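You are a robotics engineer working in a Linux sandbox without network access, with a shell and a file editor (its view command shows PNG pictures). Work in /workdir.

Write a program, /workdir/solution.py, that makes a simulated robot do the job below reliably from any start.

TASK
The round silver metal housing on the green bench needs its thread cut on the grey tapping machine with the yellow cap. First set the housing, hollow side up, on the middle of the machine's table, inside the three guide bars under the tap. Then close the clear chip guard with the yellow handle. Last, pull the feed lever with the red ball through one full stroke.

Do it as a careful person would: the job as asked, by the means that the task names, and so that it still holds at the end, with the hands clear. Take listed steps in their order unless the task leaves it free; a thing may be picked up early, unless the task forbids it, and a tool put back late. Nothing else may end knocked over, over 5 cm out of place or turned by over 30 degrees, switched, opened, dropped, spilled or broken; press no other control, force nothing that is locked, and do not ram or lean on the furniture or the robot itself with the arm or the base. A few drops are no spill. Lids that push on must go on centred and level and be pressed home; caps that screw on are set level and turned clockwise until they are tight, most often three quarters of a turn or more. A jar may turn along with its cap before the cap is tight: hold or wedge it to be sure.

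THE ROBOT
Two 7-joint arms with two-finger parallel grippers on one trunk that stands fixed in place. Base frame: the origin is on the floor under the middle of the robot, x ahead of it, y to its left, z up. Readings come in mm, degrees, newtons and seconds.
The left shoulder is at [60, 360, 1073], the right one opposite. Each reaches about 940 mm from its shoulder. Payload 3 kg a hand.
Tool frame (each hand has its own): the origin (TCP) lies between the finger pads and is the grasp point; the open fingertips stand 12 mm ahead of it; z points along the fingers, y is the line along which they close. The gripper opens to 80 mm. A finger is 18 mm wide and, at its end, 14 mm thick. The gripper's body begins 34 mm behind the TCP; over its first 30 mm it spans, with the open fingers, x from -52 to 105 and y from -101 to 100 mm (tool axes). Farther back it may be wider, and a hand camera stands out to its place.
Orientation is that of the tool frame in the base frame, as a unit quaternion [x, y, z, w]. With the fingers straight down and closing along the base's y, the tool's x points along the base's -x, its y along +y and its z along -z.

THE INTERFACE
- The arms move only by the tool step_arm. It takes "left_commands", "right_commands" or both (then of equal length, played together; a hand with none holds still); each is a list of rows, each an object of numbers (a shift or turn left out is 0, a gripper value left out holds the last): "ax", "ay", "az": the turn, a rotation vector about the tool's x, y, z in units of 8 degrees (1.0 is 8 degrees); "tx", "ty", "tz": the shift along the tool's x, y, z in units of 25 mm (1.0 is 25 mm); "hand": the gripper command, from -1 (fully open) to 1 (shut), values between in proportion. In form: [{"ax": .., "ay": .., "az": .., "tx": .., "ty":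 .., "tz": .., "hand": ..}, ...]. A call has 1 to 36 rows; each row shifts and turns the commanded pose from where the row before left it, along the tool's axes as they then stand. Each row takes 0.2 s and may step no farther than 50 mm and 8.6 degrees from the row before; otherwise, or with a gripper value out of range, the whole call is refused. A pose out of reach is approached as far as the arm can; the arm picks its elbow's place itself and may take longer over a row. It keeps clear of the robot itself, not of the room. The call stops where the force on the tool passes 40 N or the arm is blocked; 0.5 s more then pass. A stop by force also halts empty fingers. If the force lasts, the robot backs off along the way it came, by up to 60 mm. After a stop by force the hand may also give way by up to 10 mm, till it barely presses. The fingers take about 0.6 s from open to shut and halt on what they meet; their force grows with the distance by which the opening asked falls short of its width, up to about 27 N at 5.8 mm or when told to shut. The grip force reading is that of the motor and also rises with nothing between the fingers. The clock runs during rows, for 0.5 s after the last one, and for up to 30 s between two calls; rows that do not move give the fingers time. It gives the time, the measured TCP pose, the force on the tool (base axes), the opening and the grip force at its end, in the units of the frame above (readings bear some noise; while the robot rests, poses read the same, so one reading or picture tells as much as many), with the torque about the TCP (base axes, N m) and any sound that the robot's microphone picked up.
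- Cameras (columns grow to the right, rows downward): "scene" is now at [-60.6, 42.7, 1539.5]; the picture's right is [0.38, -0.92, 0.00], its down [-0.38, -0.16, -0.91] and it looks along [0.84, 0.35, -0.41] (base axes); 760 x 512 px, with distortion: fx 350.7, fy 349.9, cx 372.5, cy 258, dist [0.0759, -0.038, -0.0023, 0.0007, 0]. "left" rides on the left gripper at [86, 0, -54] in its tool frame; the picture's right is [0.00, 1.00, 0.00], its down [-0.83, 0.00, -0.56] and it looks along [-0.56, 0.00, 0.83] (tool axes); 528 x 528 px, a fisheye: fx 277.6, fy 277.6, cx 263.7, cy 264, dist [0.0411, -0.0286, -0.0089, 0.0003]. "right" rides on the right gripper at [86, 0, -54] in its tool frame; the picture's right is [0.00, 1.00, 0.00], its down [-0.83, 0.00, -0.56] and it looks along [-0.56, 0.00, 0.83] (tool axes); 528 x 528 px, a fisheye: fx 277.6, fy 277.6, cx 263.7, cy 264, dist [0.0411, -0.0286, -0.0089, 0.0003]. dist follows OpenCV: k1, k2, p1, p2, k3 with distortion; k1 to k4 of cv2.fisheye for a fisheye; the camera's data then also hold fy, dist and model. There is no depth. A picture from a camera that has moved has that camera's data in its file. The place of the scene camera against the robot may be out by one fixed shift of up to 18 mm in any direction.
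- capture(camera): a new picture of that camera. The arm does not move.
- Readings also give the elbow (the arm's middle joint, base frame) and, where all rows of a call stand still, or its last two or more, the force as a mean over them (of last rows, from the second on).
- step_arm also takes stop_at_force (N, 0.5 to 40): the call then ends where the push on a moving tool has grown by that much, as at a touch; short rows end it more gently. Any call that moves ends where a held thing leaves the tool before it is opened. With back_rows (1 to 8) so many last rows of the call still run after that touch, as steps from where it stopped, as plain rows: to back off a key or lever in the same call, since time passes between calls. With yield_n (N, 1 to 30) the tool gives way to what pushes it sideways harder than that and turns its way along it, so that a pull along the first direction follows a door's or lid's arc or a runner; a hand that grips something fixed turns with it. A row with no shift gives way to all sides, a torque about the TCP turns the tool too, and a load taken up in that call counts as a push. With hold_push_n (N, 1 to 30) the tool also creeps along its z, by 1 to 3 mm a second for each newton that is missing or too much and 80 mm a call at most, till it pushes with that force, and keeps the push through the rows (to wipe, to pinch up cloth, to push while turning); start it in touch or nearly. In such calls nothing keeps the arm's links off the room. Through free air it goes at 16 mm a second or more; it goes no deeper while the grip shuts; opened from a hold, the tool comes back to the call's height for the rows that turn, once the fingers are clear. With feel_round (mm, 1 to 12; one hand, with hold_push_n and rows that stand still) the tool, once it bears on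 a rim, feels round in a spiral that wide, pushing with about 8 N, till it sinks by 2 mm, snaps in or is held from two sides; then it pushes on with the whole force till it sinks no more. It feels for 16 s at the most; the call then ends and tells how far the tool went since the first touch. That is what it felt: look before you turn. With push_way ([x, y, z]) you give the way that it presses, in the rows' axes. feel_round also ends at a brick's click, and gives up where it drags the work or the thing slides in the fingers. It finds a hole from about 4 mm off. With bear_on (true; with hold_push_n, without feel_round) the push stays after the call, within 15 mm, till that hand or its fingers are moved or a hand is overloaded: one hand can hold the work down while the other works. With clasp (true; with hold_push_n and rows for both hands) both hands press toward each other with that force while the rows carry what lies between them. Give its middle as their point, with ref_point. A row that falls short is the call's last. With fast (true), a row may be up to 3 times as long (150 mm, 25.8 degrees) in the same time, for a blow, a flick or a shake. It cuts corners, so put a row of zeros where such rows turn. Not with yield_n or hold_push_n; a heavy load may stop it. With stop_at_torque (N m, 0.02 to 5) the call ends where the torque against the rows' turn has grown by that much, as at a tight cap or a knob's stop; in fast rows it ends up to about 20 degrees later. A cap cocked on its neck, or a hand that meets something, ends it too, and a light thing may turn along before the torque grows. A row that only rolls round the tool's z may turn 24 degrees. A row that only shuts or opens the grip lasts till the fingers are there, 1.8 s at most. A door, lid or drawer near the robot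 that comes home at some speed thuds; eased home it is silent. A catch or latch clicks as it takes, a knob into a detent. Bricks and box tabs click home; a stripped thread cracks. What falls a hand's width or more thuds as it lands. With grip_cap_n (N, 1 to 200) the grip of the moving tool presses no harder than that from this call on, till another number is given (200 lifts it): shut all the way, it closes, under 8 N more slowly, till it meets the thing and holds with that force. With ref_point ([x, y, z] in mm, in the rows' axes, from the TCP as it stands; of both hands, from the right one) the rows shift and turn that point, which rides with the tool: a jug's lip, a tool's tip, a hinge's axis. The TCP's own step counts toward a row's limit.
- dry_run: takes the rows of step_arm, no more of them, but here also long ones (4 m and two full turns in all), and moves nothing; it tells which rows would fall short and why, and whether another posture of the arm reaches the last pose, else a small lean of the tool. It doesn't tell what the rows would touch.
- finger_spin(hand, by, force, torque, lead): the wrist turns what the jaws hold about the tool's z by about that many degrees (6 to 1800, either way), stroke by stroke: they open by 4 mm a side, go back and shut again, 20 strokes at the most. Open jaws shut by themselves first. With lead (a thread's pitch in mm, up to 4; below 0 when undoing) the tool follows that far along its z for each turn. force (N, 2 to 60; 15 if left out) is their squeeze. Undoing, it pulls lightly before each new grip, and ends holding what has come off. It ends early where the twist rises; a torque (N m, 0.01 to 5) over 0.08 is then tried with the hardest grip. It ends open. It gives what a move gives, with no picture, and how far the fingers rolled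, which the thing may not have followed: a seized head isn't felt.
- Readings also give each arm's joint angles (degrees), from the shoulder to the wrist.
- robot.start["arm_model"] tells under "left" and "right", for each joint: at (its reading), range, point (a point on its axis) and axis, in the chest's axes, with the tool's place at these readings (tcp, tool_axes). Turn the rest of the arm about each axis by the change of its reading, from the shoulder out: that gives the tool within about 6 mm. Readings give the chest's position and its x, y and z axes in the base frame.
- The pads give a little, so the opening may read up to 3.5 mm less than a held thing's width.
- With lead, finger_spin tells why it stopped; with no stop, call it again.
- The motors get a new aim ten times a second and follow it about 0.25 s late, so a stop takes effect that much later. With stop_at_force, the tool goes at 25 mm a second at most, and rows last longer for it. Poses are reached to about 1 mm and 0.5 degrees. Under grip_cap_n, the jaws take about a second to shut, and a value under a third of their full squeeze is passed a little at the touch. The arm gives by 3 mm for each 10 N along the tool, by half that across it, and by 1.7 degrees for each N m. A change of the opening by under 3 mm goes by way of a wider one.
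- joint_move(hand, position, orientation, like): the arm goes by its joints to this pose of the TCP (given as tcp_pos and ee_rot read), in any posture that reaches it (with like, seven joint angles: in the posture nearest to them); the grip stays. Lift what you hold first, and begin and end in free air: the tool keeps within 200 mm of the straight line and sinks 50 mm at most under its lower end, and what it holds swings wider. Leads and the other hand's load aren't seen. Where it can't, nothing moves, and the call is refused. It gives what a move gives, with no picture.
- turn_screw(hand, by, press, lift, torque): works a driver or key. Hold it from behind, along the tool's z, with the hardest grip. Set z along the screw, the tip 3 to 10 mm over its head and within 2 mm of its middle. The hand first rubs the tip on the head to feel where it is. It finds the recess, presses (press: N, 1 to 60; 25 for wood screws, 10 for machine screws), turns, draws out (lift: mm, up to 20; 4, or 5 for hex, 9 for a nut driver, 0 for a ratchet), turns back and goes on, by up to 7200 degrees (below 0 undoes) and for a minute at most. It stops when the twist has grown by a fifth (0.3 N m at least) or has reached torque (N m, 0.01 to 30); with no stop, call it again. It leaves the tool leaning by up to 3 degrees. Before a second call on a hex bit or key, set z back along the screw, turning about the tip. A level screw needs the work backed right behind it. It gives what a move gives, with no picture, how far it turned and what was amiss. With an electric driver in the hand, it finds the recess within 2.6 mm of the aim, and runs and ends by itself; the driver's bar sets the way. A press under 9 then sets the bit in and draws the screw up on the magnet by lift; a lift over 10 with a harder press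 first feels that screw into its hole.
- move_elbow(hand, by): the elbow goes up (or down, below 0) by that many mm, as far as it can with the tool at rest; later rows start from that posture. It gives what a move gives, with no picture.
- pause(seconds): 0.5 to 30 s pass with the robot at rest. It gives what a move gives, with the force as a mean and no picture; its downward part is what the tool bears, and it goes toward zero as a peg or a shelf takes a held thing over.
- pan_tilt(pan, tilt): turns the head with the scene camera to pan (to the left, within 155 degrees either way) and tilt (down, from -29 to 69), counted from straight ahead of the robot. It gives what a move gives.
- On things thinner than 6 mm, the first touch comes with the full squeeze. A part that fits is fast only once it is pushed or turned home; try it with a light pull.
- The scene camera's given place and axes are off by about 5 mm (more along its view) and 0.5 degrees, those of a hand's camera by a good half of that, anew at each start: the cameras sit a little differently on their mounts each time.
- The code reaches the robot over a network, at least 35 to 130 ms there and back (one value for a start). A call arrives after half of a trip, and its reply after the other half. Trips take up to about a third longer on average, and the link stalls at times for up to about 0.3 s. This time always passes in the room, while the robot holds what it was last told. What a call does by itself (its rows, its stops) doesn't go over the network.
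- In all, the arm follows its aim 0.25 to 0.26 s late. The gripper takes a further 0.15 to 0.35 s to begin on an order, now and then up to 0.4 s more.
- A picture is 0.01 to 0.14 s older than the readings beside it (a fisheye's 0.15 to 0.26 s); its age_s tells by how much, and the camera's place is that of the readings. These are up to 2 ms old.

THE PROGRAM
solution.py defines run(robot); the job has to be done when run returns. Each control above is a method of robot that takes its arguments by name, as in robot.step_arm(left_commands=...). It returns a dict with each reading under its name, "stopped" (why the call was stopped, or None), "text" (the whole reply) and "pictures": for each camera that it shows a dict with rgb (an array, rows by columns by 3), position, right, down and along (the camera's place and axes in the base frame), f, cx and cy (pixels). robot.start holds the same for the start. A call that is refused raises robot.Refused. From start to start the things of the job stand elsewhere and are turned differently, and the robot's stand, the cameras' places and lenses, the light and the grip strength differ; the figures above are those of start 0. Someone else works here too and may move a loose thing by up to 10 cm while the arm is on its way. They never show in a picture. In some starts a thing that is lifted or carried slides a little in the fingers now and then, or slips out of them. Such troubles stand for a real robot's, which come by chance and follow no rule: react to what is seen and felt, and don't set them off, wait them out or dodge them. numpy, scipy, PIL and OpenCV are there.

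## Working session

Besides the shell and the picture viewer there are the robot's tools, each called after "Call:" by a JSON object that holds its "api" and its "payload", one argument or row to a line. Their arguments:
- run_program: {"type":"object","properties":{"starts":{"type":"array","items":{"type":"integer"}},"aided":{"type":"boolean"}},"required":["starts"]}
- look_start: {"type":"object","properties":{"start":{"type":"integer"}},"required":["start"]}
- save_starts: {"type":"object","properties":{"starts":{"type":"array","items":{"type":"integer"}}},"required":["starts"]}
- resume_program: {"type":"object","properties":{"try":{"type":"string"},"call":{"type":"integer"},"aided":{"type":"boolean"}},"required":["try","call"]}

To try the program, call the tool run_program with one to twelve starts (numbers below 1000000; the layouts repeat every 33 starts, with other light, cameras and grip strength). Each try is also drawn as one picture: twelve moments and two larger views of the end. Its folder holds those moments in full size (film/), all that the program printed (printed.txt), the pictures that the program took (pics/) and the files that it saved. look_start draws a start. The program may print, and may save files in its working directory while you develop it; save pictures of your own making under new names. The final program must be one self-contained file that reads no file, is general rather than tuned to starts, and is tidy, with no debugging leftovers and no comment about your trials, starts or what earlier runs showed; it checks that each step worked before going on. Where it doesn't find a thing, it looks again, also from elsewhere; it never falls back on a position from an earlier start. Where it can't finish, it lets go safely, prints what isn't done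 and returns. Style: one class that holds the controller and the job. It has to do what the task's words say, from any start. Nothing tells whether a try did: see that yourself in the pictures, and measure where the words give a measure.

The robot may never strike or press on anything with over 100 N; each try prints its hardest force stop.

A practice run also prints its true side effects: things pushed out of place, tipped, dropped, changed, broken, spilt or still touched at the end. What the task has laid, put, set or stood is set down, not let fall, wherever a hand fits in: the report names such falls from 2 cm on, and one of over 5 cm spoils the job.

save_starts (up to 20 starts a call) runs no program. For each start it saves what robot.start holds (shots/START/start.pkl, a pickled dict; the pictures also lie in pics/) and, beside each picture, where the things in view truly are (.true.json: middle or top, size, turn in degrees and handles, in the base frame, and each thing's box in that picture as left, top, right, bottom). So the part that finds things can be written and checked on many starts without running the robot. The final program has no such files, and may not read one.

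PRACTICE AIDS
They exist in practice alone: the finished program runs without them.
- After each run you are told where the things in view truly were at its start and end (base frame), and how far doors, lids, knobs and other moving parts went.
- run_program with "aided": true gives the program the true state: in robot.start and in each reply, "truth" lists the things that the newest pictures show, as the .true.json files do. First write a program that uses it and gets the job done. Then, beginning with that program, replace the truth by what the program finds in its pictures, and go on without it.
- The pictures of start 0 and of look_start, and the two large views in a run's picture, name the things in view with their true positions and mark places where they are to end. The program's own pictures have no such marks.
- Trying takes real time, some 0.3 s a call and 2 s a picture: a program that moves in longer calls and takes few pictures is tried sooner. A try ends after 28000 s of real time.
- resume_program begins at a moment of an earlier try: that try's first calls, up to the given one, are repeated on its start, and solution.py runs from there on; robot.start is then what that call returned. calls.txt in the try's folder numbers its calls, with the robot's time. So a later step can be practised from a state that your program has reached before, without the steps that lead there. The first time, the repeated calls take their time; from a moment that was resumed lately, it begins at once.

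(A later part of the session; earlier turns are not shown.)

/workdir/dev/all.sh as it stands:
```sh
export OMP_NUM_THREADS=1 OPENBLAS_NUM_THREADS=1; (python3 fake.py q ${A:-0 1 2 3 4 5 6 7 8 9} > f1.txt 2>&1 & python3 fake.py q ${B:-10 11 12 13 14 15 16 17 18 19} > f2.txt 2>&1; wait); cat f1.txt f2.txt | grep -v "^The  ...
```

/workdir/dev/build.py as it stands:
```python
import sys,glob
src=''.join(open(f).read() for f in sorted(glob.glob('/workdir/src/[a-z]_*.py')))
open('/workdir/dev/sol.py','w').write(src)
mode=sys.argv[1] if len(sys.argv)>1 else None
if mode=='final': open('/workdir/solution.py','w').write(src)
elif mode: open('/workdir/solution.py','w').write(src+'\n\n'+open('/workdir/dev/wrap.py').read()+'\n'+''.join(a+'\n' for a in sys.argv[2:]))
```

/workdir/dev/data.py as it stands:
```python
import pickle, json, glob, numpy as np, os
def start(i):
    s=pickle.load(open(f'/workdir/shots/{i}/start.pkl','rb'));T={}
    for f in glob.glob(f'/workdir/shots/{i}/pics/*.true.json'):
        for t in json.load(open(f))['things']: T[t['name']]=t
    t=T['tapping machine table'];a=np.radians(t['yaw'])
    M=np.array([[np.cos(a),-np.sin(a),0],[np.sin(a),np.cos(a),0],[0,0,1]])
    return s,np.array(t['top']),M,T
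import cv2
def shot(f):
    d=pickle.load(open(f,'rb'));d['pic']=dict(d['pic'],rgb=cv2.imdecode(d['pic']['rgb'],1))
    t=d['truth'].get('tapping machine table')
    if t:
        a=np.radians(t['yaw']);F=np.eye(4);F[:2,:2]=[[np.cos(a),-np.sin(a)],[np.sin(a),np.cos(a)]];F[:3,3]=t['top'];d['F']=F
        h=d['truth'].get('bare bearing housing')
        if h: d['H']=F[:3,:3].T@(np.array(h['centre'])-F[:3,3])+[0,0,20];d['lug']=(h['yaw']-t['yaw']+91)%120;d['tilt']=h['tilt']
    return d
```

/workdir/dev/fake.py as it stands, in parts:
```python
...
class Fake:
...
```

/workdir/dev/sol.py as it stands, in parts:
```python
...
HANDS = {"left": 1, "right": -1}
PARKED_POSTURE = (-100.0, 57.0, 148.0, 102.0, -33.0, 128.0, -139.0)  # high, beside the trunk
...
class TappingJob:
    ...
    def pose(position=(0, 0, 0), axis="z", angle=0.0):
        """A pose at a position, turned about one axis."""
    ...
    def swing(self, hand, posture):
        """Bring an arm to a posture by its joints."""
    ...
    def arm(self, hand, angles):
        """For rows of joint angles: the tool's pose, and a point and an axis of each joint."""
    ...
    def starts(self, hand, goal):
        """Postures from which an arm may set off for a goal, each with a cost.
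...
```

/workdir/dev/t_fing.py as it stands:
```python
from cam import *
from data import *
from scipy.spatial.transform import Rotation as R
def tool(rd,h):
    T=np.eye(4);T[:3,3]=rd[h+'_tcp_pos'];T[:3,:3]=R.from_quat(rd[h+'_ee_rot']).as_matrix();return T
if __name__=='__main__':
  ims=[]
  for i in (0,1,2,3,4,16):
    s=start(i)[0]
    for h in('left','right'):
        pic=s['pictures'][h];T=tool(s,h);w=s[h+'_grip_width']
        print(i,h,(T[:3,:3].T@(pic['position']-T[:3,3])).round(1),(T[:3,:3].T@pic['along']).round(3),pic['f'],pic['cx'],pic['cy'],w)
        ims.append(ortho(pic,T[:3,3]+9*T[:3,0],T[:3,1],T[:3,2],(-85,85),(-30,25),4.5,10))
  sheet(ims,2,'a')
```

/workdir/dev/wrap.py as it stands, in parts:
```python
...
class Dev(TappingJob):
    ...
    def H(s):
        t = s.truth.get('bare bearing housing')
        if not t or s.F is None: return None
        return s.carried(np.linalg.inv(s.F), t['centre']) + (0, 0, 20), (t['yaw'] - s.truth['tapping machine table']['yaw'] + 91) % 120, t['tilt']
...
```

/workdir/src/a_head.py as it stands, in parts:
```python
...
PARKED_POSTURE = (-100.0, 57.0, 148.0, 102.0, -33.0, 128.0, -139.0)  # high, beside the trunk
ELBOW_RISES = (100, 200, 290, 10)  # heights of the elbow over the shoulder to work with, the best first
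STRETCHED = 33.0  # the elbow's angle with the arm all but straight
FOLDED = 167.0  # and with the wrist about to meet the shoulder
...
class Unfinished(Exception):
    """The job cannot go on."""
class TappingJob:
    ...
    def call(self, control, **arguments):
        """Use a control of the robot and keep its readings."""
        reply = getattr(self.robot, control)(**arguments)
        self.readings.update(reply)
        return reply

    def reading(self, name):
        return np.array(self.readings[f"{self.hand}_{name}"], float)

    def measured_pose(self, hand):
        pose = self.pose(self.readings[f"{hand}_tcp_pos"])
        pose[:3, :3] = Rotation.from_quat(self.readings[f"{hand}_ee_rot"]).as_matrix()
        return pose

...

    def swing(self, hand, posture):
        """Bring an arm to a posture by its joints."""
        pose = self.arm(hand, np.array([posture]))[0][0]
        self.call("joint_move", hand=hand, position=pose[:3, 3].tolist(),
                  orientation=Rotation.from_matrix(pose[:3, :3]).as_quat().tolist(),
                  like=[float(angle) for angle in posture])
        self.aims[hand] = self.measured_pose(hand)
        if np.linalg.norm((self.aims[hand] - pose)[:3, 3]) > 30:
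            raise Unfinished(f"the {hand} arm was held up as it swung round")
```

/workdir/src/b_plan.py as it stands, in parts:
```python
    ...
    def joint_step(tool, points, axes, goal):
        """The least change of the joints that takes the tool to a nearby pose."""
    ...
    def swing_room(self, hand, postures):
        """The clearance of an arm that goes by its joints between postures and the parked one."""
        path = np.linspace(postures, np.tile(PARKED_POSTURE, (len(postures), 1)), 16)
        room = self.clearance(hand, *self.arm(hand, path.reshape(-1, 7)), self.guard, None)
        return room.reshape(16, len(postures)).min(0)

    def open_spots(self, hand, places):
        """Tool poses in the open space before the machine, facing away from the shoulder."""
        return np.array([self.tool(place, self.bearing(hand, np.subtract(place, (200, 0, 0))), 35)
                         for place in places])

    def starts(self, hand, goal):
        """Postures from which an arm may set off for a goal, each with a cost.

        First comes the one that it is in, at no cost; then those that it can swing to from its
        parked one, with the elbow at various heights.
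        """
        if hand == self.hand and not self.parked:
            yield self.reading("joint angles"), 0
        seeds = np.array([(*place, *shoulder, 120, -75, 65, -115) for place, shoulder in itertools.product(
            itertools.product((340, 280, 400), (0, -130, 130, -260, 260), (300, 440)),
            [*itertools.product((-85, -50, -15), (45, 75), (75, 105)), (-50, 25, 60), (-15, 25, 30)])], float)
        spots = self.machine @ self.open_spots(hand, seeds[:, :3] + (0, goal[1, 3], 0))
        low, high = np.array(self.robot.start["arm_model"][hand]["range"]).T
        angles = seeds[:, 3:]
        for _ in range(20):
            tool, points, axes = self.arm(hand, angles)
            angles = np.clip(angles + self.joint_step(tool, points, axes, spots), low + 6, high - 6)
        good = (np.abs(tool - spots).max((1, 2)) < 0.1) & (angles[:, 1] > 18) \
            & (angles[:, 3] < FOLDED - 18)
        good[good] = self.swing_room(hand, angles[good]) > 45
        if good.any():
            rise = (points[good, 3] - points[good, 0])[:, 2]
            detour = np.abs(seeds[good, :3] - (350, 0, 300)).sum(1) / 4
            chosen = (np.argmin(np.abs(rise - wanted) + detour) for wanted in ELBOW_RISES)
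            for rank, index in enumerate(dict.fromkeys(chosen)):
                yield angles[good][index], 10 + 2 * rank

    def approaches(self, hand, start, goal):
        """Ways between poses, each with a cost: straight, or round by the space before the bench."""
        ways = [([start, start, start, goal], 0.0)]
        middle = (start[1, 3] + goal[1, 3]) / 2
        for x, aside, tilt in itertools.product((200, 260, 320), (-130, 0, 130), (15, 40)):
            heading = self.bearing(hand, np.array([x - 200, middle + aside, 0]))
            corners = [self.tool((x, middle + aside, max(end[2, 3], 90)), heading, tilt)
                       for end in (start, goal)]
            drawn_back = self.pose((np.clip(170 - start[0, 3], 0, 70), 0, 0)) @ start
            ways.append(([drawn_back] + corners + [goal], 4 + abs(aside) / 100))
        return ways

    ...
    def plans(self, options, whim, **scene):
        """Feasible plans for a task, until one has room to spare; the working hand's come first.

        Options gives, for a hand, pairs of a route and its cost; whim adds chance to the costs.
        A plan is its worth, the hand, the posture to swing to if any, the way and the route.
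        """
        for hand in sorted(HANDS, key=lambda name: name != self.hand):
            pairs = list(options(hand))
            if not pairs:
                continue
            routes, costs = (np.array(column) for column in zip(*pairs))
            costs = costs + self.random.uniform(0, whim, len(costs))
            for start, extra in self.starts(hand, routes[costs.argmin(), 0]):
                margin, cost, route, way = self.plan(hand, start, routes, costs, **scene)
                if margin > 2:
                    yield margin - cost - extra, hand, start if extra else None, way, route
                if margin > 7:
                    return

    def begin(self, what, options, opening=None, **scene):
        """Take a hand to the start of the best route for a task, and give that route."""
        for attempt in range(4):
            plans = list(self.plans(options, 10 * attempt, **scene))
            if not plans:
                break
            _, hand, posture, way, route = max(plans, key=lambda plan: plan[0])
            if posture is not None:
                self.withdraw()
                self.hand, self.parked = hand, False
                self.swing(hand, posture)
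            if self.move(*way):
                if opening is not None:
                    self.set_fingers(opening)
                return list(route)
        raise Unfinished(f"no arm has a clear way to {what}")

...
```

```bash
cd /workdir/dev; cat > t_sw.py <<'EOF'
import numpy as np, sys, time, fake, sol, itertools
from sol import *
def dev(j,hand,a,b):
    t,p,ax=j.arm(hand,np.linspace(a,b,30));P=t[:,:3,3];d=P[-1]-P[0];s=np.clip((P-P[0])@d/(d@d),0,1)
    return 'off %.0f sink %.0f dq %.0f'%(np.linalg.norm(P-P[0]-s[:,None]*d,axis=1).max(),min(P[0,2],P[-1,2])-P[:,2].min(),np.abs(np.subtract(a,b)).max())
for i,hand in ((2,'right'),(0,'left'),(4,'right'),(7,'right')):
    r=fake.Fake(i);j=fake.Job(r);r.j=j;j.machine=r.F;j.coils=r.coils;j.housing=r.H
    for h in HANDS: print(i,h,r.q[h],dev(j,h,r.q[h],PARKED_POSTURE),'|',dev(j,h,r.q[h],np.add(PARKED_POSTURE,[-37,-15,8,3,15,-12,-23])))
    for y in (-110,0):
      for q,c in j.starts(hand,j.pose((200,y,0))): print('   ',q,j.arm(hand,q[None])[0][0,:3,3],dev(j,hand,PARKED_POSTURE,q))
print(j.arm('right',np.array([PARKED_POSTURE]))[:2])
EOF
python3 t_sw.py
```

```text
2 left [ 48.  -6.   5.  76.   1. 110.  53.] off 244 sink 199 dq 192 | off 235 sink 169 dq 215
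2 right [  1. -27.   6.  70.   4. 137.   9.] off 219 sink 140 dq 148 | off 191 sink 128 dq 171
    [ -96.   83.  127.  149.  -87.   89. -112.] [ 499. -343. 1135.] off 57 sink 0 dq 54
    [ -84.   58.  119.  138.  -80.   67. -112.] [ 548. -209. 1135.] off 63 sink 0 dq 61
    [ -97.   43.  124.  139.  -69.   52. -116.] [ 548. -209. 1135.] off 55 sink 0 dq 76
    [ -94.   85.  127.  149.  -88.   92. -112.] [ 499. -343. 1135.] off 59 sink 0 dq 55
    [ -89.   88.  156.  141.  -69.  117. -108.] [ 379. -379. 1275.] off 12 sink 0 dq 39
    [-110.   60.  128.  148.  -75.   64. -115.] [ 513. -329. 1135.] off 48 sink 0 dq 64
    [ -92.   41.  121.  136.  -69.   51. -117.] [ 562. -195. 1135.] off 55 sink 0 dq 77
    [ -89.   88.  156.  141.  -69.  118. -108.] [ 379. -379. 1275.] off 12 sink 0 dq 39
0 left [  4. -30.  -3.  81.  -2. 129.   0.] off 241 sink 174 dq 151 | off 214 sink 162 dq 162
0 right [ 43. -10.   8.  80.   1. 110.  51.] off 243 sink 199 dq 190 | off 236 sink 173 dq 213
    [ -83.   78.  121.  141.  -90.   86. -112.] [ 548.  279. 1135.] off 66 sink 0 dq 57
    [ -95.   59.  122.  141.  -79.   66. -114.] [ 548.  279. 1135.] off 54 sink 0 dq 62
    [-106.   46.  126.  142.  -70.   53. -117.] [ 548.  279. 1135.] off 49 sink 0 dq 75
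    [ -86.   79.  123.  143.  -90.   87. -112.] [ 534.  294. 1135.] off 64 sink 0 dq 57
    [ -73.   55.  109.  125.  -83.   65. -116.] [ 626.  202. 1135.] off 63 sink 0 dq 63
    [ -90.   25.  112.  128.  -57.   39. -126.] [ 626.  202. 1135.] off 42 sink 0 dq 89
4 left [ 23. -16.  10.  86.   3. 110.  33.] off 238 sink 202 dq 172 | off 232 sink 184 dq 195
4 right [ 19. -22.   7.  86.   3. 116.  27.] off 259 sink 191 dq 166 | off 246 sink 177 dq 189
    [ -36.   66.  106.  117.  -90.   72. -123.] [ 535.   60. 1135.] off 122 sink 0 dq 64
    [ -39.   55.  102.  117.  -82.   62. -124.] [ 535.   60. 1135.] off 114 sink 0 dq 66
    [ -46.   29.   95.  119.  -59.   40. -131.] [ 535.   60. 1135.] off 88 sink 0 dq 88
    [ -54.   70.  113.  129.  -90.   75. -121.] [ 535.  -50. 1135.] off 101 sink 0 dq 57
    [ -60.   57.  111.  129.  -81.   62. -122.] [ 535.  -50. 1135.] off 92 sink 0 dq 66
    [ -76.   31.  115.  132.  -59.   39. -131.] [ 535.  -50. 1135.] off 70 sink 0 dq 89
    [ -89.   86.  122.  144.  -90.   84. -126.] [ 535. -310. 1135.] off 70 sink 0 dq 57
7 left [ 33. -10.   6.  80.   1. 110.  39.] off 236 sink 202 dq 178 | off 226 sink 176 dq 201
7 right [  8. -25.   8.  81.   4. 124.  19.] off 263 sink 169 dq 158 | off 237 sink 158 dq 181
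    [ -56.   71.  111.  125.  -91.   74. -124.] [ 585.  -90. 1135.] off 95 sink 0 dq 58
    [ -63.   54.  107.  125.  -79.   59. -125.] [ 585.  -90. 1135.] off 82 sink 0 dq 69
    [ -79.   26.  110.  128.  -53.   35. -137.] [ 585.  -90. 1135.] off 53 sink 0 dq 93
    [ -94.   90.  123.  146.  -90.   87. -128.] [ 525. -350. 1135.] off 67 sink 0 dq 57
    [ -71.   77.  115.  132.  -91.   78. -125.] [ 585. -200. 1135.] off 81 sink 0 dq 58
    [ -79.   59.  113.  133.  -80.   61. -126.] [ 585. -200. 1135.] off 68 sink 0 dq 67
    [ -86.   23.  105.  126.  -48.   32. -143.] [ 645. -200. 1135.] off 38 sink 0 dq 96
    [ -92.   88.  123.  146.  -89.   86. -127.] [ 525. -330. 1135.] off 69 sink 0 dq 56
(array([[[   1.,   -0.,   -0.,  360.],
        [  -0.,   -1.,   -0., -397.],
        [  -0.,    0.,   -1., 1373.],
        [   0.,    0.,    0.,    1.]]]), array([[[  60., -360., 1073.],
        [  60., -360., 1073.],
        [  14., -621., 1245.],
        [  64., -591., 1304.],
        [ 300., -449., 1584.],
        [ 300., -449., 1584.],
        [ 363., -395., 1473.]]]))
```

```bash
cd /workdir; cat > dev/x_swing.py <<'EOF'

def run(robot):
    j = Dev(robot); j.machine = j.F.copy(); j.housing = j.pose(j.H()[0]); hand = 'right'
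    for h in HANDS: j.swing(h, PARKED_POSTURE)
    Q = [[-96, 83, 127, 149, -87, 89, -112], [-96, 83, 127, 143, -87, 89, -112], [-96, 75, 127, 149, -87, 89, -112], [-96, 83, 127, 149, -87, 70, -112],
         [-80, 83, 127, 149, -87, 89, -112], [-96, 83, 110, 149, -87, 89, -112], [-96, 83, 127, 149, -70, 89, -112], [-110, 60, 128, 148, -75, 64, -115], [-94, 90, 123, 146, -90, 87, -128],
         [-89, 88, 156, 141, -69, 117, -108], [-97, 43, 124, 139, -69, 52, -116], [-86, 23, 105, 126, -48, 32, -143], [-106, 46, 126, 142, -70, 53, -117], [-90, 25, 112, 128, -57, 39, -126]]
    for q in Q:
        j.p('try', q)
        try:
            j.swing(hand, q); j.p(j.readings['text'][:150].replace('\n', ' ')); j.swing(hand, PARKED_POSTURE)
        except Exception as e: j.p(str(e))
EOF
python3 dev/build.py dev "TRUE=0" "$(cat dev/x_swing.py)"
```

```text
(no output)
```

Call:
{"api": "run_program", "payload": {
  "starts": [2],
  "aided": true
}}

```text
start 2: the program ran to its end; ended at 81 s after 30 calls; force stops 0; side effects: none; picture: runs/016_start2/film.png
truly, at the start (base frame, mm): bare bearing housing middle [384.0, -472.0, 820.0], turned 174.0 degrees; tapping machine table top [619.0, -619.0, 835.0], turned 135.0 degrees; tapping machine chip guard middle [535.0, -535.0, 1083.0], turned to 100.0 degrees (shut 0.0, open 100.0); tapping machine feed lever middle [570.0, -669.0, 1227.0], turned to -0.0 degrees (shut 0.0, open 100.0)
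truly, at the end (base frame, mm): bare bearing housing middle [384.0, -472.0, 820.0], turned 174.0 degrees; tapping machine table top [619.0, -619.0, 835.0], turned 135.0 degrees; tapping machine chip guard middle [535.0, -535.0, 1083.0], turned to 100.0 degrees (shut 0.0, open 100.0); tapping machine feed lever middle [570.0, -669.0, 1227.0], turned to -0.0 degrees (shut 0.0, open 100.0); tapping machine power switch middle [704.0, -473.0, 1107.0], turned to 90.0 degrees (shut 0.0, open 90.0)
truly, parts that move: tapping machine chip guard turns from 0 (shut) to 100 (open) degrees: 100 at the start, 100 to 100 on the way, 100 at the end; tapping machine feed lever turns from 0 (shut) to 100 (open) degrees: -0 at the start, -0 to -0 on the way, -0 at the end; tapping machine power switch turns from 0 (shut) to 90 (open) degrees: 90 at the start, 90 to 90 on the way, 90 at the end; tapping machine quill slides from 0 (shut) to 85 (open) mm: -0 at the start, -0 to -0 on the way, -0 at the end; tapping machine tap turns from 0 (shut) to 360 (open) degrees: 0 at the start, 0 to 0 on the way, 0 at the end; varnish oven temp dial turns from 0 (shut) to 270 (open) degrees: 0 at the start, 0 to 0 on the way, 0 at the end; varnish oven door turns from 0 (shut) to 105 (open) degrees: 0 at the start, 0 to 0 on the way, 0 at the end; varnish oven power switch turns from 0 (shut) to 90 (open) degrees: 0 at the start, 0 to 0 on the way, 0 at the end
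```

```bash
cd /workdir; cat runs/016_start2/log.txt | cut -c1-200
```

```text
  1 swing left [-36.9 -15.    7.7   2.9  14.7 -12.2 -23.5] 6.5
  2 swing right [ 3.4  1.8  0.  -0.3 -1.2  1.5  2.3] 11.3
  2 try [-96, 83, 127, 149, -87, 89, -112]
  3 swing right [-1.2 -1.6  0.1  0.   0.8 -1.5 -0.1] 13.4
  3 time_s: 13.4 left_tcp_pos: [359.8, 397.3, 1373.0] left_ee_rot: [1.0, 0.004, -0.018, -0.013] left_ft_force: [0.3, -0.5, 1.0] left_ft_torque: [0.01, -0.
  4 swing right [ 3.3  1.8  0.  -0.4 -1.3  1.6  2.6] 15.5
  4 try [-96, 83, 127, 143, -87, 89, -112]
  5 swing right [-6.1 -8.1 -0.4  0.1  4.7 -8.7 -0.5] 17.4
  5 time_s: 17.4 left_tcp_pos: [359.9, 397.2, 1373.0] left_ee_rot: [1.0, 0.004, -0.018, -0.013] left_ft_force: [0.1, -0.1, -0.3] left_ft_torque: [0.01, 0.
  6 swing right [-1.8 -0.7  0.2  0.4  0.5 -0.9 -1.1] 19.5
  6 try [-96, 75, 127, 149, -87, 89, -112]
  7 swing right [-1.  -1.1  0.2  0.2  0.4 -1.2  0.2] 21.6
  7 time_s: 21.6 left_tcp_pos: [359.8, 397.2, 1373.0] left_ee_rot: [1.0, 0.004, -0.018, -0.013] left_ft_force: [0.7, 0.8, -0.5] left_ft_torque: [-0.01, -0
  8 swing right [ 1.9  1.   0.  -0.1 -0.8  1.   1.4] 23.7
  8 try [-96, 83, 127, 149, -87, 70, -112]
  9 swing right [-4.8 -6.2  0.2  0.1  3.7 -6.9 -0.5] 26.0
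  9 time_s: 26.0 left_tcp_pos: [359.8, 397.3, 1373.0] left_ee_rot: [1.0, 0.004, -0.018, -0.013] left_ft_force: [-0.4, 0.0, 0.0] left_ft_torque: [0.03, -0.
 10 swing right [-7.4 -3.4  0.5  0.8  2.8 -3.4 -5.2] 28.2
 10 try [-80, 83, 127, 149, -87, 89, -112]
 11 swing right [-1.2 -1.7  0.  -0.1  1.2 -1.7 -0.2] 30.3
 11 time_s: 30.3 left_tcp_pos: [359.8, 397.5, 1372.9] left_ee_rot: [1.0, 0.004, -0.018, -0.013] left_ft_force: [-0.4, 0.5, -0.5] left_ft_torque: [0.0, 0.0
 12 swing right [ 3.6  2.   0.2 -0.3 -1.7  1.7  2.4] 32.4
 12 try [-96, 83, 110, 149, -87, 89, -112]
 13 swing right [-1.1 -3.  -0.1  0.1  1.2 -2.8 -0.1] 34.5
 13 time_s: 34.5 left_tcp_pos: [359.7, 397.2, 1373.0] left_ee_rot: [1.0, 0.004, -0.018, -0.013] left_ft_force: [0.0, 0.0, 0.4] left_ft_torque: [0.02, 0.01
 14 swing right [ 3.5  1.8  0.  -0.5 -1.4  1.8  2.5] 36.6
 14 try [-96, 83, 127, 149, -70, 89, -112]
 15 swing right [-0.6 -0.5  0.   0.3  0.2 -0.7 -0.1] 38.7
 15 time_s: 38.7 left_tcp_pos: [359.8, 397.4, 1372.9] left_ee_rot: [1.0, 0.004, -0.018, -0.013] left_ft_force: [-0.6, -0.4, 0.8] left_ft_torque: [-0.02, -
 16 swing right [ 3.6  1.9  0.1 -0.4 -1.5  1.7  2.5] 41.0
 16 try [-110, 60, 128, 148, -75, 64, -115]
 17 swing right [ 1.2  1.  -0.4 -0.2 -0.6  1.5  0.2] 43.3
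 17 time_s: 43.3 left_tcp_pos: [359.8, 397.2, 1373.0] left_ee_rot: [1.0, 0.004, -0.018, -0.013] left_ft_force: [0.1, -0.1, 0.0] left_ft_torque: [-0.02, -0
 18 swing right [-12.3  -5.7   1.1   1.5   4.9  -5.4  -8.4] 45.4
 18 try [-94, 90, 123, 146, -90, 87, -128]
 19 swing right [-1.5 -2.  -0.3 -0.1  1.3 -2.4 -0.2] 47.6
 19 time_s: 47.6 left_tcp_pos: [359.8, 397.4, 1372.9] left_ee_rot: [1.0, 0.004, -0.018, -0.013] left_ft_force: [0.8, 0.4, -0.2] left_ft_torque: [-0.02, -0
 20 swing right [ 3.5  2.   0.2 -0.3 -1.7  1.6  2.5] 49.6
 20 try [-89, 88, 156, 141, -69, 117, -108]
 21 swing right [  80.1 -151.3 -149.6    7.9   66.8  -56.7  -56. ] 54.9
 21 time_s: 54.9 left_tcp_pos: [359.9, 397.2, 1372.9] left_ee_rot: [1.0, 0.004, -0.018, -0.013] left_ft_force: [-0.3, 0.1, 0.1] left_ft_torque: [0.02, 0.0
 22 swing right [ 3.5  1.9  0.1 -0.3 -1.5  1.7  2.8] 59.7
 22 try [-97, 43, 124, 139, -69, 52, -116]
 23 swing right [ 1.9  1.8 -0.9 -0.1 -1.8  2.   1.1] 62.2
 23 time_s: 62.2 left_tcp_pos: [359.9, 397.2, 1373.0] left_ee_rot: [1.0, 0.004, -0.018, -0.013] left_ft_force: [-0.3, 0.2, 0.9] left_ft_torque: [-0.02, 0.
 24 swing right [-9.  -3.9  0.7  1.3  3.4 -4.3 -6.2] 64.7
 24 try [-86, 23, 105, 126, -48, 32, -143]
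 25 swing right [ 1.4  2.1 -0.7 -0.3 -2.8  1.6  1.9] 67.5
 25 time_s: 67.5 left_tcp_pos: [359.7, 397.3, 1373.0] left_ee_rot: [1.0, 0.004, -0.018, -0.013] left_ft_force: [0.6, -0.3, 0.2] left_ft_torque: [0.02, -0.
 26 swing right [-19.7  -8.6   2.6   2.2   7.8  -8.  -13.1] 70.4
 26 try [-106, 46, 126, 142, -70, 53, -117]
 27 swing right [ 1.6  1.7 -0.8  0.  -1.7  1.9  0.8] 72.7
 27 time_s: 72.7 left_tcp_pos: [359.9, 397.2, 1373.0] left_ee_rot: [1.0, 0.004, -0.018, -0.013] left_ft_force: [0.7, 0.0, -0.1] left_ft_torque: [0.0, 0.02
 28 swing right [-13.2  -6.2   1.2   1.4   5.2  -5.5  -8.8] 75.1
 28 try [-90, 25, 112, 128, -57, 39, -126]
 29 swing right [ 1.8  1.7 -1.1 -0.3 -1.8  1.5  0.8] 77.8
 29 time_s: 77.8 left_tcp_pos: [359.8, 397.2, 1372.9] left_ee_rot: [1.0, 0.004, -0.018, -0.013] left_ft_force: [0.5, -0.5, 0.1] left_ft_torque: [0.0, 0.01
 30 swing right [-11.1  -5.3   0.8   1.    4.5  -4.7  -7.8] 80.6
```

```bash
cd /workdir; python3 - <<'EOF'
p='src/a_head.py';s=open(p).read()
old=s[s.index('    def swing(self'):]
new='''    def swing(self, hand, posture):
        """Bring an arm to a posture by its joints; tell whether it took that posture."""
        pose = self.arm(hand, np.array([posture]))[0][0]
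        try:
            self.call("joint_move", hand=hand, position=pose[:3, 3].tolist(),
                      orientation=Rotation.from_matrix(pose[:3, :3]).as_quat().tolist(),
                      like=[float(angle) for angle in posture])
        except self.robot.Refused:
            return False
        self.aims[hand] = self.measured_pose(hand)
        if np.linalg.norm((self.aims[hand] - pose)[:3, 3]) > 30:
            raise Unfinished(f"the {hand} arm was held up as it swung round")
        return np.abs(np.subtract(self.readings[f"{hand}_joint angles"], posture)).max() < 15
'''
s=s.replace(old,new);open(p,'w').write(s)
p='src/b_plan.py';s=open(p).read()
s=s.replace('''                self.hand, self.parked = hand, False
                self.swing(hand, posture)
''','''                if not self.swing(hand, posture):
                    self.swing(hand, PARKED_POSTURE)
                    continue
                self.hand, self.parked = hand, False
''')
old=s[s.index('    def starts(self'):s.index('    def approaches(self')]
new='''    def starts(self, hand, goal, whim):
        """Postures from which an arm may set off for a goal, each with a cost.

        First comes the one that it is in, at no cost; then those that it can swing to from its
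        parked one, with the elbow at various heights.
        """
        if hand == self.hand and not self.parked:
            yield self.reading("joint angles"), 0
        places = list(itertools.product((340, 280, 400), (0, -130, 130, -260, 260), (300, 440)))
        angles = np.repeat(np.array(WORKING_POSTURES, float), len(places), axis=0)
        places = np.array(places * len(WORKING_POSTURES))
        spots = self.machine @ self.open_spots(hand, places + (0, goal[1, 3], 0))
        low, high = np.array(self.robot.start["arm_model"][hand]["range"]).T
        for _ in range(20):
            tool, points, axes = self.arm(hand, angles)
            angles = np.clip(angles + self.joint_step(tool, points, axes, spots),
                             low + 13, high - 13)
        good = (np.abs(tool - spots).max((1, 2)) < 0.1) & (angles[:, 1] > 18) \\
            & (angles[:, 3] < FOLDED - 18)
        good[good] = self.swing_room(hand, angles[good]) > 45
        if good.any():
            rise = (points[good, 3] - points[good, 0])[:, 2]
            detour = np.abs(places[good] - (350, 0, 300)).sum(1) / 4 \\
                + self.random.uniform(0, 5 * whim, len(rise))
            chosen = (np.argmin(np.abs(rise - wanted) + detour) for wanted in ELBOW_RISES)
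            for rank, index in enumerate(dict.fromkeys(chosen)):
                yield angles[good][index], 10 + 2 * rank

'''
s=s.replace(old,new)
s=s.replace("self.starts(hand, routes[costs.argmin(), 0])","self.starts(hand, routes[costs.argmin(), 0], whim)")
open(p,'w').write(s)
p='src/a_head.py';s=open(p).read()
s=s.replace('''ELBOW_RISES =''','''WORKING_POSTURES = [(*shoulder, 120, -75, 65, -115) for shoulder in (
    *itertools.product((-85, -50, -15), (45, 75), (75, 105)), (-50, 25, 60), (-15, 25, 30))]
ELBOW_RISES =''')
open(p,'w').write(s)
EOF
python3 dev/build.py dev "TRUE=0"; cd dev; A="0 6" B="2 3" bash all.sh
```

```text
0 OK [  10.   61.   18. -155.][ 75. 141.] @table l30/2 | @H l30/0 | H lX lX l7/16 l7/16 rX rX rX | push l23/8 | guard l16/9 | lever l28/3 | @lamps l29/4
6 OK [  39.   63.   55. -128.][ 85. 141.] @table r30/2 | @H r30/0 | H r3/15 rX r9/15 | push r22/4 | guard r17/9 | lever r30/3 | @lamps r30/0
2 OK [  44.  106.   19. -197.][ 98. 165.] @table r30/5 | @H r8/16 | H rX rX rX rX rX lX lX lX | H r6/50 r8/56 | H r6/10 r11/10 | push r20/3 | guard r11/5 | lever r17/6 | @lamps r27/2
3 OK [  54.   42.   41. -133.][ 86. 126.] @table l30/2 | @H l29/0 | H l9/12 | push l20/0 | guard l15/6 | lever lX lX lX lX r9/9 | @lamps r25/0
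```

Call:
{"api": "run_program", "payload": {
  "starts": [2,6,8,10,17,19],
  "aided": true
}}

```text
start 2: the program ran to its end; ended at 312 s after 141 calls; force stops 0; side effects: none; picture: runs/017_start2/film.png
truly, at the start (base frame, mm): bare bearing housing middle [384.0, -472.0, 820.0], turned 174.0 degrees; tapping machine table top [619.0, -619.0, 835.0], turned 135.0 degrees; tapping machine chip guard middle [535.0, -535.0, 1083.0], turned to 100.0 degrees (shut 0.0, open 100.0); tapping machine feed lever middle [570.0, -669.0, 1227.0], turned to -0.0 degrees (shut 0.0, open 100.0)
truly, at the end (base frame, mm): bare bearing housing middle [618.0, -617.0, 855.0], turned -177.0 degrees; tapping machine table top [619.0, -619.0, 835.0], turned 135.0 degrees; tapping machine chip guard middle [569.0, -569.0, 1006.0], turned to -0.0 degrees (shut 0.0, open 100.0); tapping machine feed lever middle [570.0, -669.0, 1227.0], turned to -0.0 degrees (shut 0.0, open 100.0); tapping machine power switch middle [704.0, -473.0, 1107.0], turned to 90.0 degrees (shut 0.0, open 90.0)
truly, parts that move: tapping machine chip guard turns from 0 (shut) to 100 (open) degrees: 100 at the start, -0 to 100 on the way, -0 at the end; tapping machine feed lever turns from 0 (shut) to 100 (open) degrees: -0 at the start, -0 to 89.6 on the way, -0 at the end; tapping machine power switch turns from 0 (shut) to 90 (open) degrees: 90 at the start, 90 to 90 on the way, 90 at the end; tapping machine quill slides from 0 (shut) to 85 (open) mm: -0 at the start, -0 to 75.1 on the way, 0 at the end; tapping machine tap turns from 0 (shut) to 360 (open) degrees: 0 at the start, 0 to 141586 on the way, 141586 at the end; varnish oven temp dial turns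 from 0 (shut) to 270 (open) degrees: 0 at the start, 0 to 0 on the way, 0 at the end
The housing is on the table, the guard is shut and the lever was pulled.

start 6: the program ran to its end; ended at 236 s after 112 calls; force stops 0; side effects: none; picture: runs/017_start6/film.png
truly, at the start (base frame, mm): bare bearing housing middle [630.0, -422.0, 820.0], turned -121.0 degrees; tapping machine table top [937.0, -371.0, 835.0], turned 135.0 degrees; tapping machine chip guard middle [853.0, -287.0, 1083.0], turned to 100.0 degrees (shut 0.0, open 100.0); tapping machine feed lever middle [889.0, -421.0, 1227.0], turned to -0.0 degrees (shut 0.0, open 100.0)
truly, at the end (base frame, mm): bare bearing housing middle [937.0, -370.0, 855.0], turned -108.0 degrees; tapping machine table top [937.0, -371.0, 835.0], turned 135.0 degrees; tapping machine chip guard middle [887.0, -322.0, 1006.0], turned to -0.0 degrees (shut 0.0, open 100.0); tapping machine feed lever middle [889.0, -421.0, 1227.0], turned to -0.0 degrees (shut 0.0, open 100.0); blow-off cabinet power switch middle [493.0, -642.0, 1138.0], turned to 0.0 degrees (shut 0.0, open 90.0); blow-off cabinet blow button middle [362.0, -779.0, 1138.0], slid to -0.0 (shut 0.0, open 5.0)
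truly, parts that move: tapping machine chip guard turns from 0 (shut) to 100 (open) degrees: 100 at the start, -0 to 100 on the way, -0 at the end; tapping machine feed lever turns from 0 (shut) to 100 (open) degrees: -0 at the start, -0 to 89.7 on the way, -0 at the end; blow-off cabinet power switch turns from 0 (shut) to 90 (open) degrees: 0 at the start, 0 to 0 on the way, 0 at the end; blow-off cabinet blow button slides from 0 (shut) to 5 (open) mm: -0 at the start, -0 to -0 on the way, -0 at the end; tapping machine quill slides from 0 (shut) to 85 (open) mm: -0 at the start, -0 to 75.1 on the way, 0 at the end; tapping machine tap turns from 0 (shut) to 360 (open) degrees: 0 at the start, 0 to 143930 on the way, 143930 at the end; tapping machine power switch turns from 0 (shut) to 90 (open) degrees: 90 at the start, 90 to 90 on the way, 90 at the end; blow-off cabinet door turns from 0 (shut) to 105 (open) degrees: 0 at the start, 0 to 0 on the way, 0 at the end
The housing is on the table, the guard is shut and the lever was pulled.

start 8: the program ran to its end; ended at 238 s after 119 calls; force stops 0; side effects: none; picture: runs/017_start8/film.png
truly, at the start (base frame, mm): bare bearing housing middle [612.0, -522.0, 820.0], turned 100.0 degrees; tapping machine table top [925.0, -300.0, 835.0], turned 180.0 degrees; tapping machine chip guard middle [806.0, -300.0, 1083.0], turned to 100.0 degrees (shut 0.0, open 100.0); tapping machine feed lever middle [926.0, -370.0, 1227.0], turned to -0.0 degrees (shut 0.0, open 100.0)
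truly, at the end (base frame, mm): bare bearing housing middle [924.0, -300.0, 855.0], turned 92.0 degrees; tapping machine table top [925.0, -300.0, 835.0], turned 180.0 degrees; tapping machine chip guard middle [855.0, -300.0, 1006.0], turned to -0.0 degrees (shut 0.0, open 100.0); tapping machine feed lever middle [926.0, -370.0, 1227.0], turned to -0.0 degrees (shut 0.0, open 100.0)
truly, parts that move: tapping machine chip guard turns from 0 (shut) to 100 (open) degrees: 100 at the start, -0 to 100 on the way, -0 at the end; tapping machine feed lever turns from 0 (shut) to 100 (open) degrees: -0 at the start, -0 to 89.6 on the way, -0 at the end; tapping machine quill slides from 0 (shut) to 85 (open) mm: -0 at the start, -0 to 75.1 on the way, 0 at the end; tapping machine power switch turns from 0 (shut) to 90 (open) degrees: 90 at the start, 90 to 90 on the way, 90 at the end; tapping machine tap turns from 0 (shut) to 360 (open) degrees: 0 at the start, 0 to 145103 on the way, 145103 at the end; varnish oven temp dial turns from 0 (shut) to 270 (open) degrees: 0 at the start, 0 to 0 on the way, 0 at the end; blow-off cabinet power switch turns from 0 (shut) to 90 (open) degrees: 0 at the start, 0 to 0 on the way, 0 at the end; blow-off cabinet door turns from 0 (shut) to 105 (open) degrees: 0 at the start, 0 to 0 on the way, 0 at the end
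The housing is on the table, the guard is shut and the lever was pulled.

start 10: the program ran to its end; ended at 235 s after 119 calls; force stops 1, the hardest at 40 N; side effects: none; picture: runs/017_start10/film.png
truly, at the start (base frame, mm): bare bearing housing middle [673.0, 404.0, 820.0], turned -99.0 degrees; tapping machine table top [875.0, 250.0, 835.0], turned -180.0 degrees; tapping machine chip guard middle [756.0, 250.0, 1083.0], turned to 100.0 degrees (shut 0.0, open 100.0); tapping machine feed lever middle [876.0, 180.0, 1227.0], turned to -0.0 degrees (shut 0.0, open 100.0)
truly, at the end (base frame, mm): bare bearing housing middle [877.0, 249.0, 855.0], turned -143.0 degrees; tapping machine chip guard middle [805.0, 250.0, 1006.0], turned to -0.0 degrees (shut 0.0, open 100.0); tapping machine feed lever middle [876.0, 180.0, 1227.0], turned to -0.0 degrees (shut 0.0, open 100.0)
truly, parts that move: tapping machine chip guard turns from 0 (shut) to 100 (open) degrees: 100 at the start, -0 to 100 on the way, -0 at the end; tapping machine feed lever turns from 0 (shut) to 100 (open) degrees: -0 at the start, -0 to 89.6 on the way, -0 at the end; tapping machine power switch turns from 0 (shut) to 90 (open) degrees: 90 at the start, 90 to 90 on the way, 90 at the end; tapping machine quill slides from 0 (shut) to 85 (open) mm: -0 at the start, -0 to 75.1 on the way, 0 at the end; tapping machine tap turns from 0 (shut) to 360 (open) degrees: 0 at the start, 0 to 142809 on the way, 142809 at the end; blow-off cabinet power switch turns from 0 (shut) to 90 (open) degrees: 0 at the start, 0 to 0 on the way, 0 at the end; varnish oven temp dial turns from 0 (shut) to 270 (open) degrees: 0 at the start, 0 to 0 on the way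, 0 at the end
The housing is on the table, the guard is shut and the lever was pulled.

start 17: the program ran to its end; ended at 279 s after 147 calls; force stops 0; side effects: none; picture: runs/017_start17/film.png
truly, at the start (base frame, mm): bare bearing housing middle [681.0, 101.0, 820.0], turned -88.0 degrees; tapping machine table top [875.0, 100.0, 835.0], turned -180.0 degrees; tapping machine chip guard middle [756.0, 100.0, 1083.0], turned to 100.0 degrees (shut 0.0, open 100.0); tapping machine feed lever middle [876.0, 30.0, 1227.0], turned to -0.0 degrees (shut 0.0, open 100.0)
truly, at the end (base frame, mm): bare bearing housing middle [874.0, 100.0, 855.0], turned -92.0 degrees; tapping machine table top [875.0, 100.0, 835.0], turned -180.0 degrees; tapping machine chip guard middle [805.0, 100.0, 1006.0], turned to -0.0 degrees (shut 0.0, open 100.0); tapping machine feed lever middle [876.0, 30.0, 1227.0], turned to -0.0 degrees (shut 0.0, open 100.0)
truly, parts that move: tapping machine chip guard turns from 0 (shut) to 100 (open) degrees: 100 at the start, -0 to 100 on the way, -0 at the end; tapping machine feed lever turns from 0 (shut) to 100 (open) degrees: -0 at the start, -0 to 89.7 on the way, -0 at the end; tapping machine power switch turns from 0 (shut) to 90 (open) degrees: 90 at the start, 90 to 90 on the way, 90 at the end; tapping machine quill slides from 0 (shut) to 85 (open) mm: -0 at the start, -0 to 75.1 on the way, 0 at the end; tapping machine tap turns from 0 (shut) to 360 (open) degrees: 0 at the start, 0 to 156425 on the way, 156425 at the end; blow-off cabinet power switch turns from 0 (shut) to 90 (open) degrees: 0 at the start, 0 to 0 on the way, 0 at the end
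The housing is on the table, the guard is shut and the lever was pulled.

start 19: the program ran to its end; ended at 247 s after 127 calls; force stops 1, the hardest at 40 N; side effects: none; picture: runs/017_start19/film.png
truly, at the start (base frame, mm): bare bearing housing middle [668.0, 123.0, 820.0], turned -176.0 degrees; tapping machine table top [925.0, 100.0, 835.0], turned -180.0 degrees; tapping machine chip guard middle [806.0, 100.0, 1083.0], turned to 100.0 degrees (shut 0.0, open 100.0); tapping machine feed lever middle [926.0, 30.0, 1227.0], turned to -0.0 degrees (shut 0.0, open 100.0)
truly, at the end (base frame, mm): bare bearing housing middle [925.0, 100.0, 855.0], turned -127.0 degrees; tapping machine chip guard middle [855.0, 100.0, 1006.0], turned to -0.0 degrees (shut 0.0, open 100.0); tapping machine feed lever middle [926.0, 30.0, 1227.0], turned to -0.0 degrees (shut 0.0, open 100.0)
truly, parts that move: tapping machine chip guard turns from 0 (shut) to 100 (open) degrees: 100 at the start, -0 to 100 on the way, -0 at the end; tapping machine feed lever turns from 0 (shut) to 100 (open) degrees: -0 at the start, -0 to 89.7 on the way, -0 at the end; tapping machine power switch turns from 0 (shut) to 90 (open) degrees: 90 at the start, 90 to 90 on the way, 90 at the end; tapping machine quill slides from 0 (shut) to 85 (open) mm: -0 at the start, -0 to 75.1 on the way, 0 at the end; tapping machine tap turns from 0 (shut) to 360 (open) degrees: 0 at the start, 0 to 140786 on the way, 140786 at the end; blow-off cabinet power switch turns from 0 (shut) to 90 (open) degrees: 0 at the start, 0 to 0 on the way, 0 at the end; varnish oven temp dial turns from 0 (shut) to 270 (open) degrees: 0 at the start, 0 to 0 on the way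, 0 at the end
The housing is on the table, the guard is shut and the lever was pulled.
```

```bash
cd /workdir; cat > dev/brief.sh <<'EOF'
#!/bin/bash
# unusual lines of run logs
for d in "$@"; do echo "== $d"; grep -v " rim [01]\.[0-9]* \[\| table True\|mount\|swing\|lamp True\|view of\|guard 0.0\| shut \|machine True\|release at\|housing [01]\.[0-9]* \[" $d/log.txt | sed 's/stopped in row//; s/array//g; s/the force on the tool changed\?/F/; s/(\(left\|right\) hand)://; s/END.*{.*}/END/; s/ q \[.*\] dq/ dq/' | cut -c1-130; done
EOF
chmod +x dev/brief.sh; dev/brief.sh runs/017_start{2,10,17,19}
```

```text
== runs/017_start2
 17 BEGIN the housing right r8/50 hd 82>52 tilt 15 dq 42 t 82.7
 37   STOP  10  F (([146.6,  65.5,   0.1]), ([ 0.5, -0.1, -3. ]))
 44 BEGIN the housing right r7/9 r11/10 hd 24>65 tilt 41 dq 1 t 127.0
 64   STOP  11  F (([104.4, -19.6,  36. ]), ([ 0.2,  0.9, -1.9]))
 71 BEGIN the housing on the table right r20/5 hd -10>-10 tilt 62 dq 5 t 175.6
 91 BEGIN the guard right r11/5 hd -0>-0 tilt 50 dq 1 t 212.1
 94   STOP  20  F (([107.3,   0.4, 158.2]), ([ 0.5,  0.5, -0.1]))
 94    heard: thud
100 BEGIN the lever right r20/2 hd -0>-0 tilt 65 dq 0 t 240.7
134   stroke True 15 side 4 last [ 2.8  6.6 10.9] max 5.0
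141 END t 311.9 cpu 52
== runs/017_start10
 13 BEGIN the housing left l9/15 hd 74>15 tilt 41 dq 0 t 40.3
 33   STOP  11  F (([106. , -42.2,  35.9]), ([-0. ,  0.2, -3.2]))
 40 BEGIN the housing on the table left l22/0 hd -0>-0 tilt 56 dq 1 t 87.5
 63 BEGIN the guard left l12/4 hd -0>-0 tilt 50 dq 4 t 125.4
 64   STOP  34  the force on the tool passed  (([165.2,  -1.5, 225.9]), ([-0.4,  0.3,  0.5]))
 68   p17 guard 41.0 59.1 max 0.98
 70 BEGIN the guard left l20/0 hd -0>-0 tilt 50 dq 1 t 141.1
 72   STOP  21  F (([106.4,   0.3, 159. ]), ([0.2, 0.1, 0.5]))
 78 BEGIN the lever left l26/1 hd -0>-0 tilt 65 dq 1 t 162.7
112   stroke True 15 side 3 last [ 3.3  4.3 12.8] max 10.0
119 END t 234.6 cpu 25
== runs/017_start17
 13 BEGIN the housing left l9/10 hd -65>-63 tilt 41 dq 1 t 37.4
 33   STOP  12  F (([120.5,  20.2,  35.4]), ([ 0.7, -0.4, -3.2]))
 40 BEGIN the housing on the table left l20/7 hd 10>10 tilt 56 dq 2 t 84.7
 47   STOP  11  F (([85. , 11.6, 27. ]), ([-1.2, -0.1,  0.7]))
 55 BEGIN the housing on the table left l25/5 hd 10>10 tilt 62 dq 0 t 109.7
 65   STOP  4  F  (([69.3, 13.5, 28.1]), ([0. , 0.7, 1.7]))
 73 BEGIN the housing on the table left l25/5 hd 10>10 tilt 62 dq 0 t 134.8
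 93 BEGIN the guard left l15/6 hd -0>-0 tilt 57 dq 4 t 166.8
 96   STOP  22  F (([107.9,  -0.7, 155.9]), ([ 0.4, -0. ,  0.9]))
102 BEGIN the lever left l28/3 hd -0>-0 tilt 85 dq 1 t 196.7
140   stroke True 17 side 6 last [ 5.8  9.9 14.5] max 7.0
147 END t 278.8 cpu 34
== runs/017_start19
 13 BEGIN the housing left l8/9 hd -63>-62 tilt 41 dq 1 t 37.7
 33   STOP  14  F (([90.5, 44.8, 35.9]), ([-0.3, -0.2, -1.8]))
 40 BEGIN the housing on the table left l22/4 hd -0>-0 tilt 56 dq 2 t 86.5
 60 BEGIN the guard left l15/6 hd -0>-0 tilt 57 dq 2 t 121.6
 61   STOP  35  F (([166.1,  -1. , 223.2]), ([ 1.3, -0.1, -0.8]))
 65   p16 guard 31.0 56.4 max 1.00
 66   STOP  8  the force on the tool passed i (([165.9,   0.5, 199.8]), ([-0.1,  0.1,  0.8]))
 67   move failed [165.9   0.2 199.7] goal [160.4  -0.  196.8] [ -35.9   50.9   72.6  102.7 -108.3   48.5  -95.6]
 69 BEGIN the guard left l19/0 l20/3 hd -0>-0 tilt 57 dq 0 t 141.3
 70   STOP  10  F (([143.6,   0.8, 171. ]), ([ 1.3,  0.1, -2.1]))
 74   p17 guard 32.0 43.3 max 0.98
 76 BEGIN the guard left l19/0 hd -0>-0 tilt 50 dq 1 t 152.0
 78   STOP  18  F (([107.1,  -0.8, 159.3]), ([-0.1,  0.4, -0.7]))
 84 BEGIN the lever left l10/9 hd -0>-0 tilt 95 dq 1 t 172.9
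120   stroke True 16 side 3 last [ 9.4 10.4 17.2] max 9.0
127 END t 247.4 cpu 28
```

```bash
cd /workdir/dev; cat load.py; cat > t_guard.py <<'EOF'
import pickle,glob,cv2,numpy as np,sys
ims=[]
for f in sys.argv[1:]:
    d=pickle.load(open('../runs/'+f+'.pkl','rb'));ims.append(cv2.imdecode(d['pic']['rgb'],-1)[...,::-1])
cv2.imwrite('/tmp/g.png',np.hstack(ims))
EOF
python3 t_guard.py 017_start19/p16 017_start19/p17 017_start19/p18
```

```text
import sol,glob,numpy as np,re,os,pickle
from data import *
from t_fing import tool
class R:pass
_m={}
def job(i):
    r=R();r.start=start(i%33 if not os.path.exists('../shots/%d'%i) else i)[0];j=sol.TappingJob(r)
    return j
def dumps(pat,hand=True):
    for rd in sorted(glob.glob('../runs/'+pat)):
        i=int(rd.split('start')[1]);j=job(i);own=i>=33
        if not own:
            for h in('left','right'):
                if (i,h) not in _m: j.read_mount(dict(j.robot.start['pictures'][h]),h);_m[i,h]=j.mounts[h]
        for f in sorted(glob.glob(rd+'/p*.pkl')):
            d=shot(f);h=d['camera'];d['name']=rd.split('/')[-1].replace('start','')+f[-7:-4]
            if h=='scene':
                if hand: continue
            else:
                d['T']=tool(d['readings'],h)
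                if not own: d['pic']['position']=j.carried(d['T'],_m[i,h])
                j.hand=h
            j.readings.update(d['readings']);j.machine=d.get('F',d['machine']);yield j,d
```

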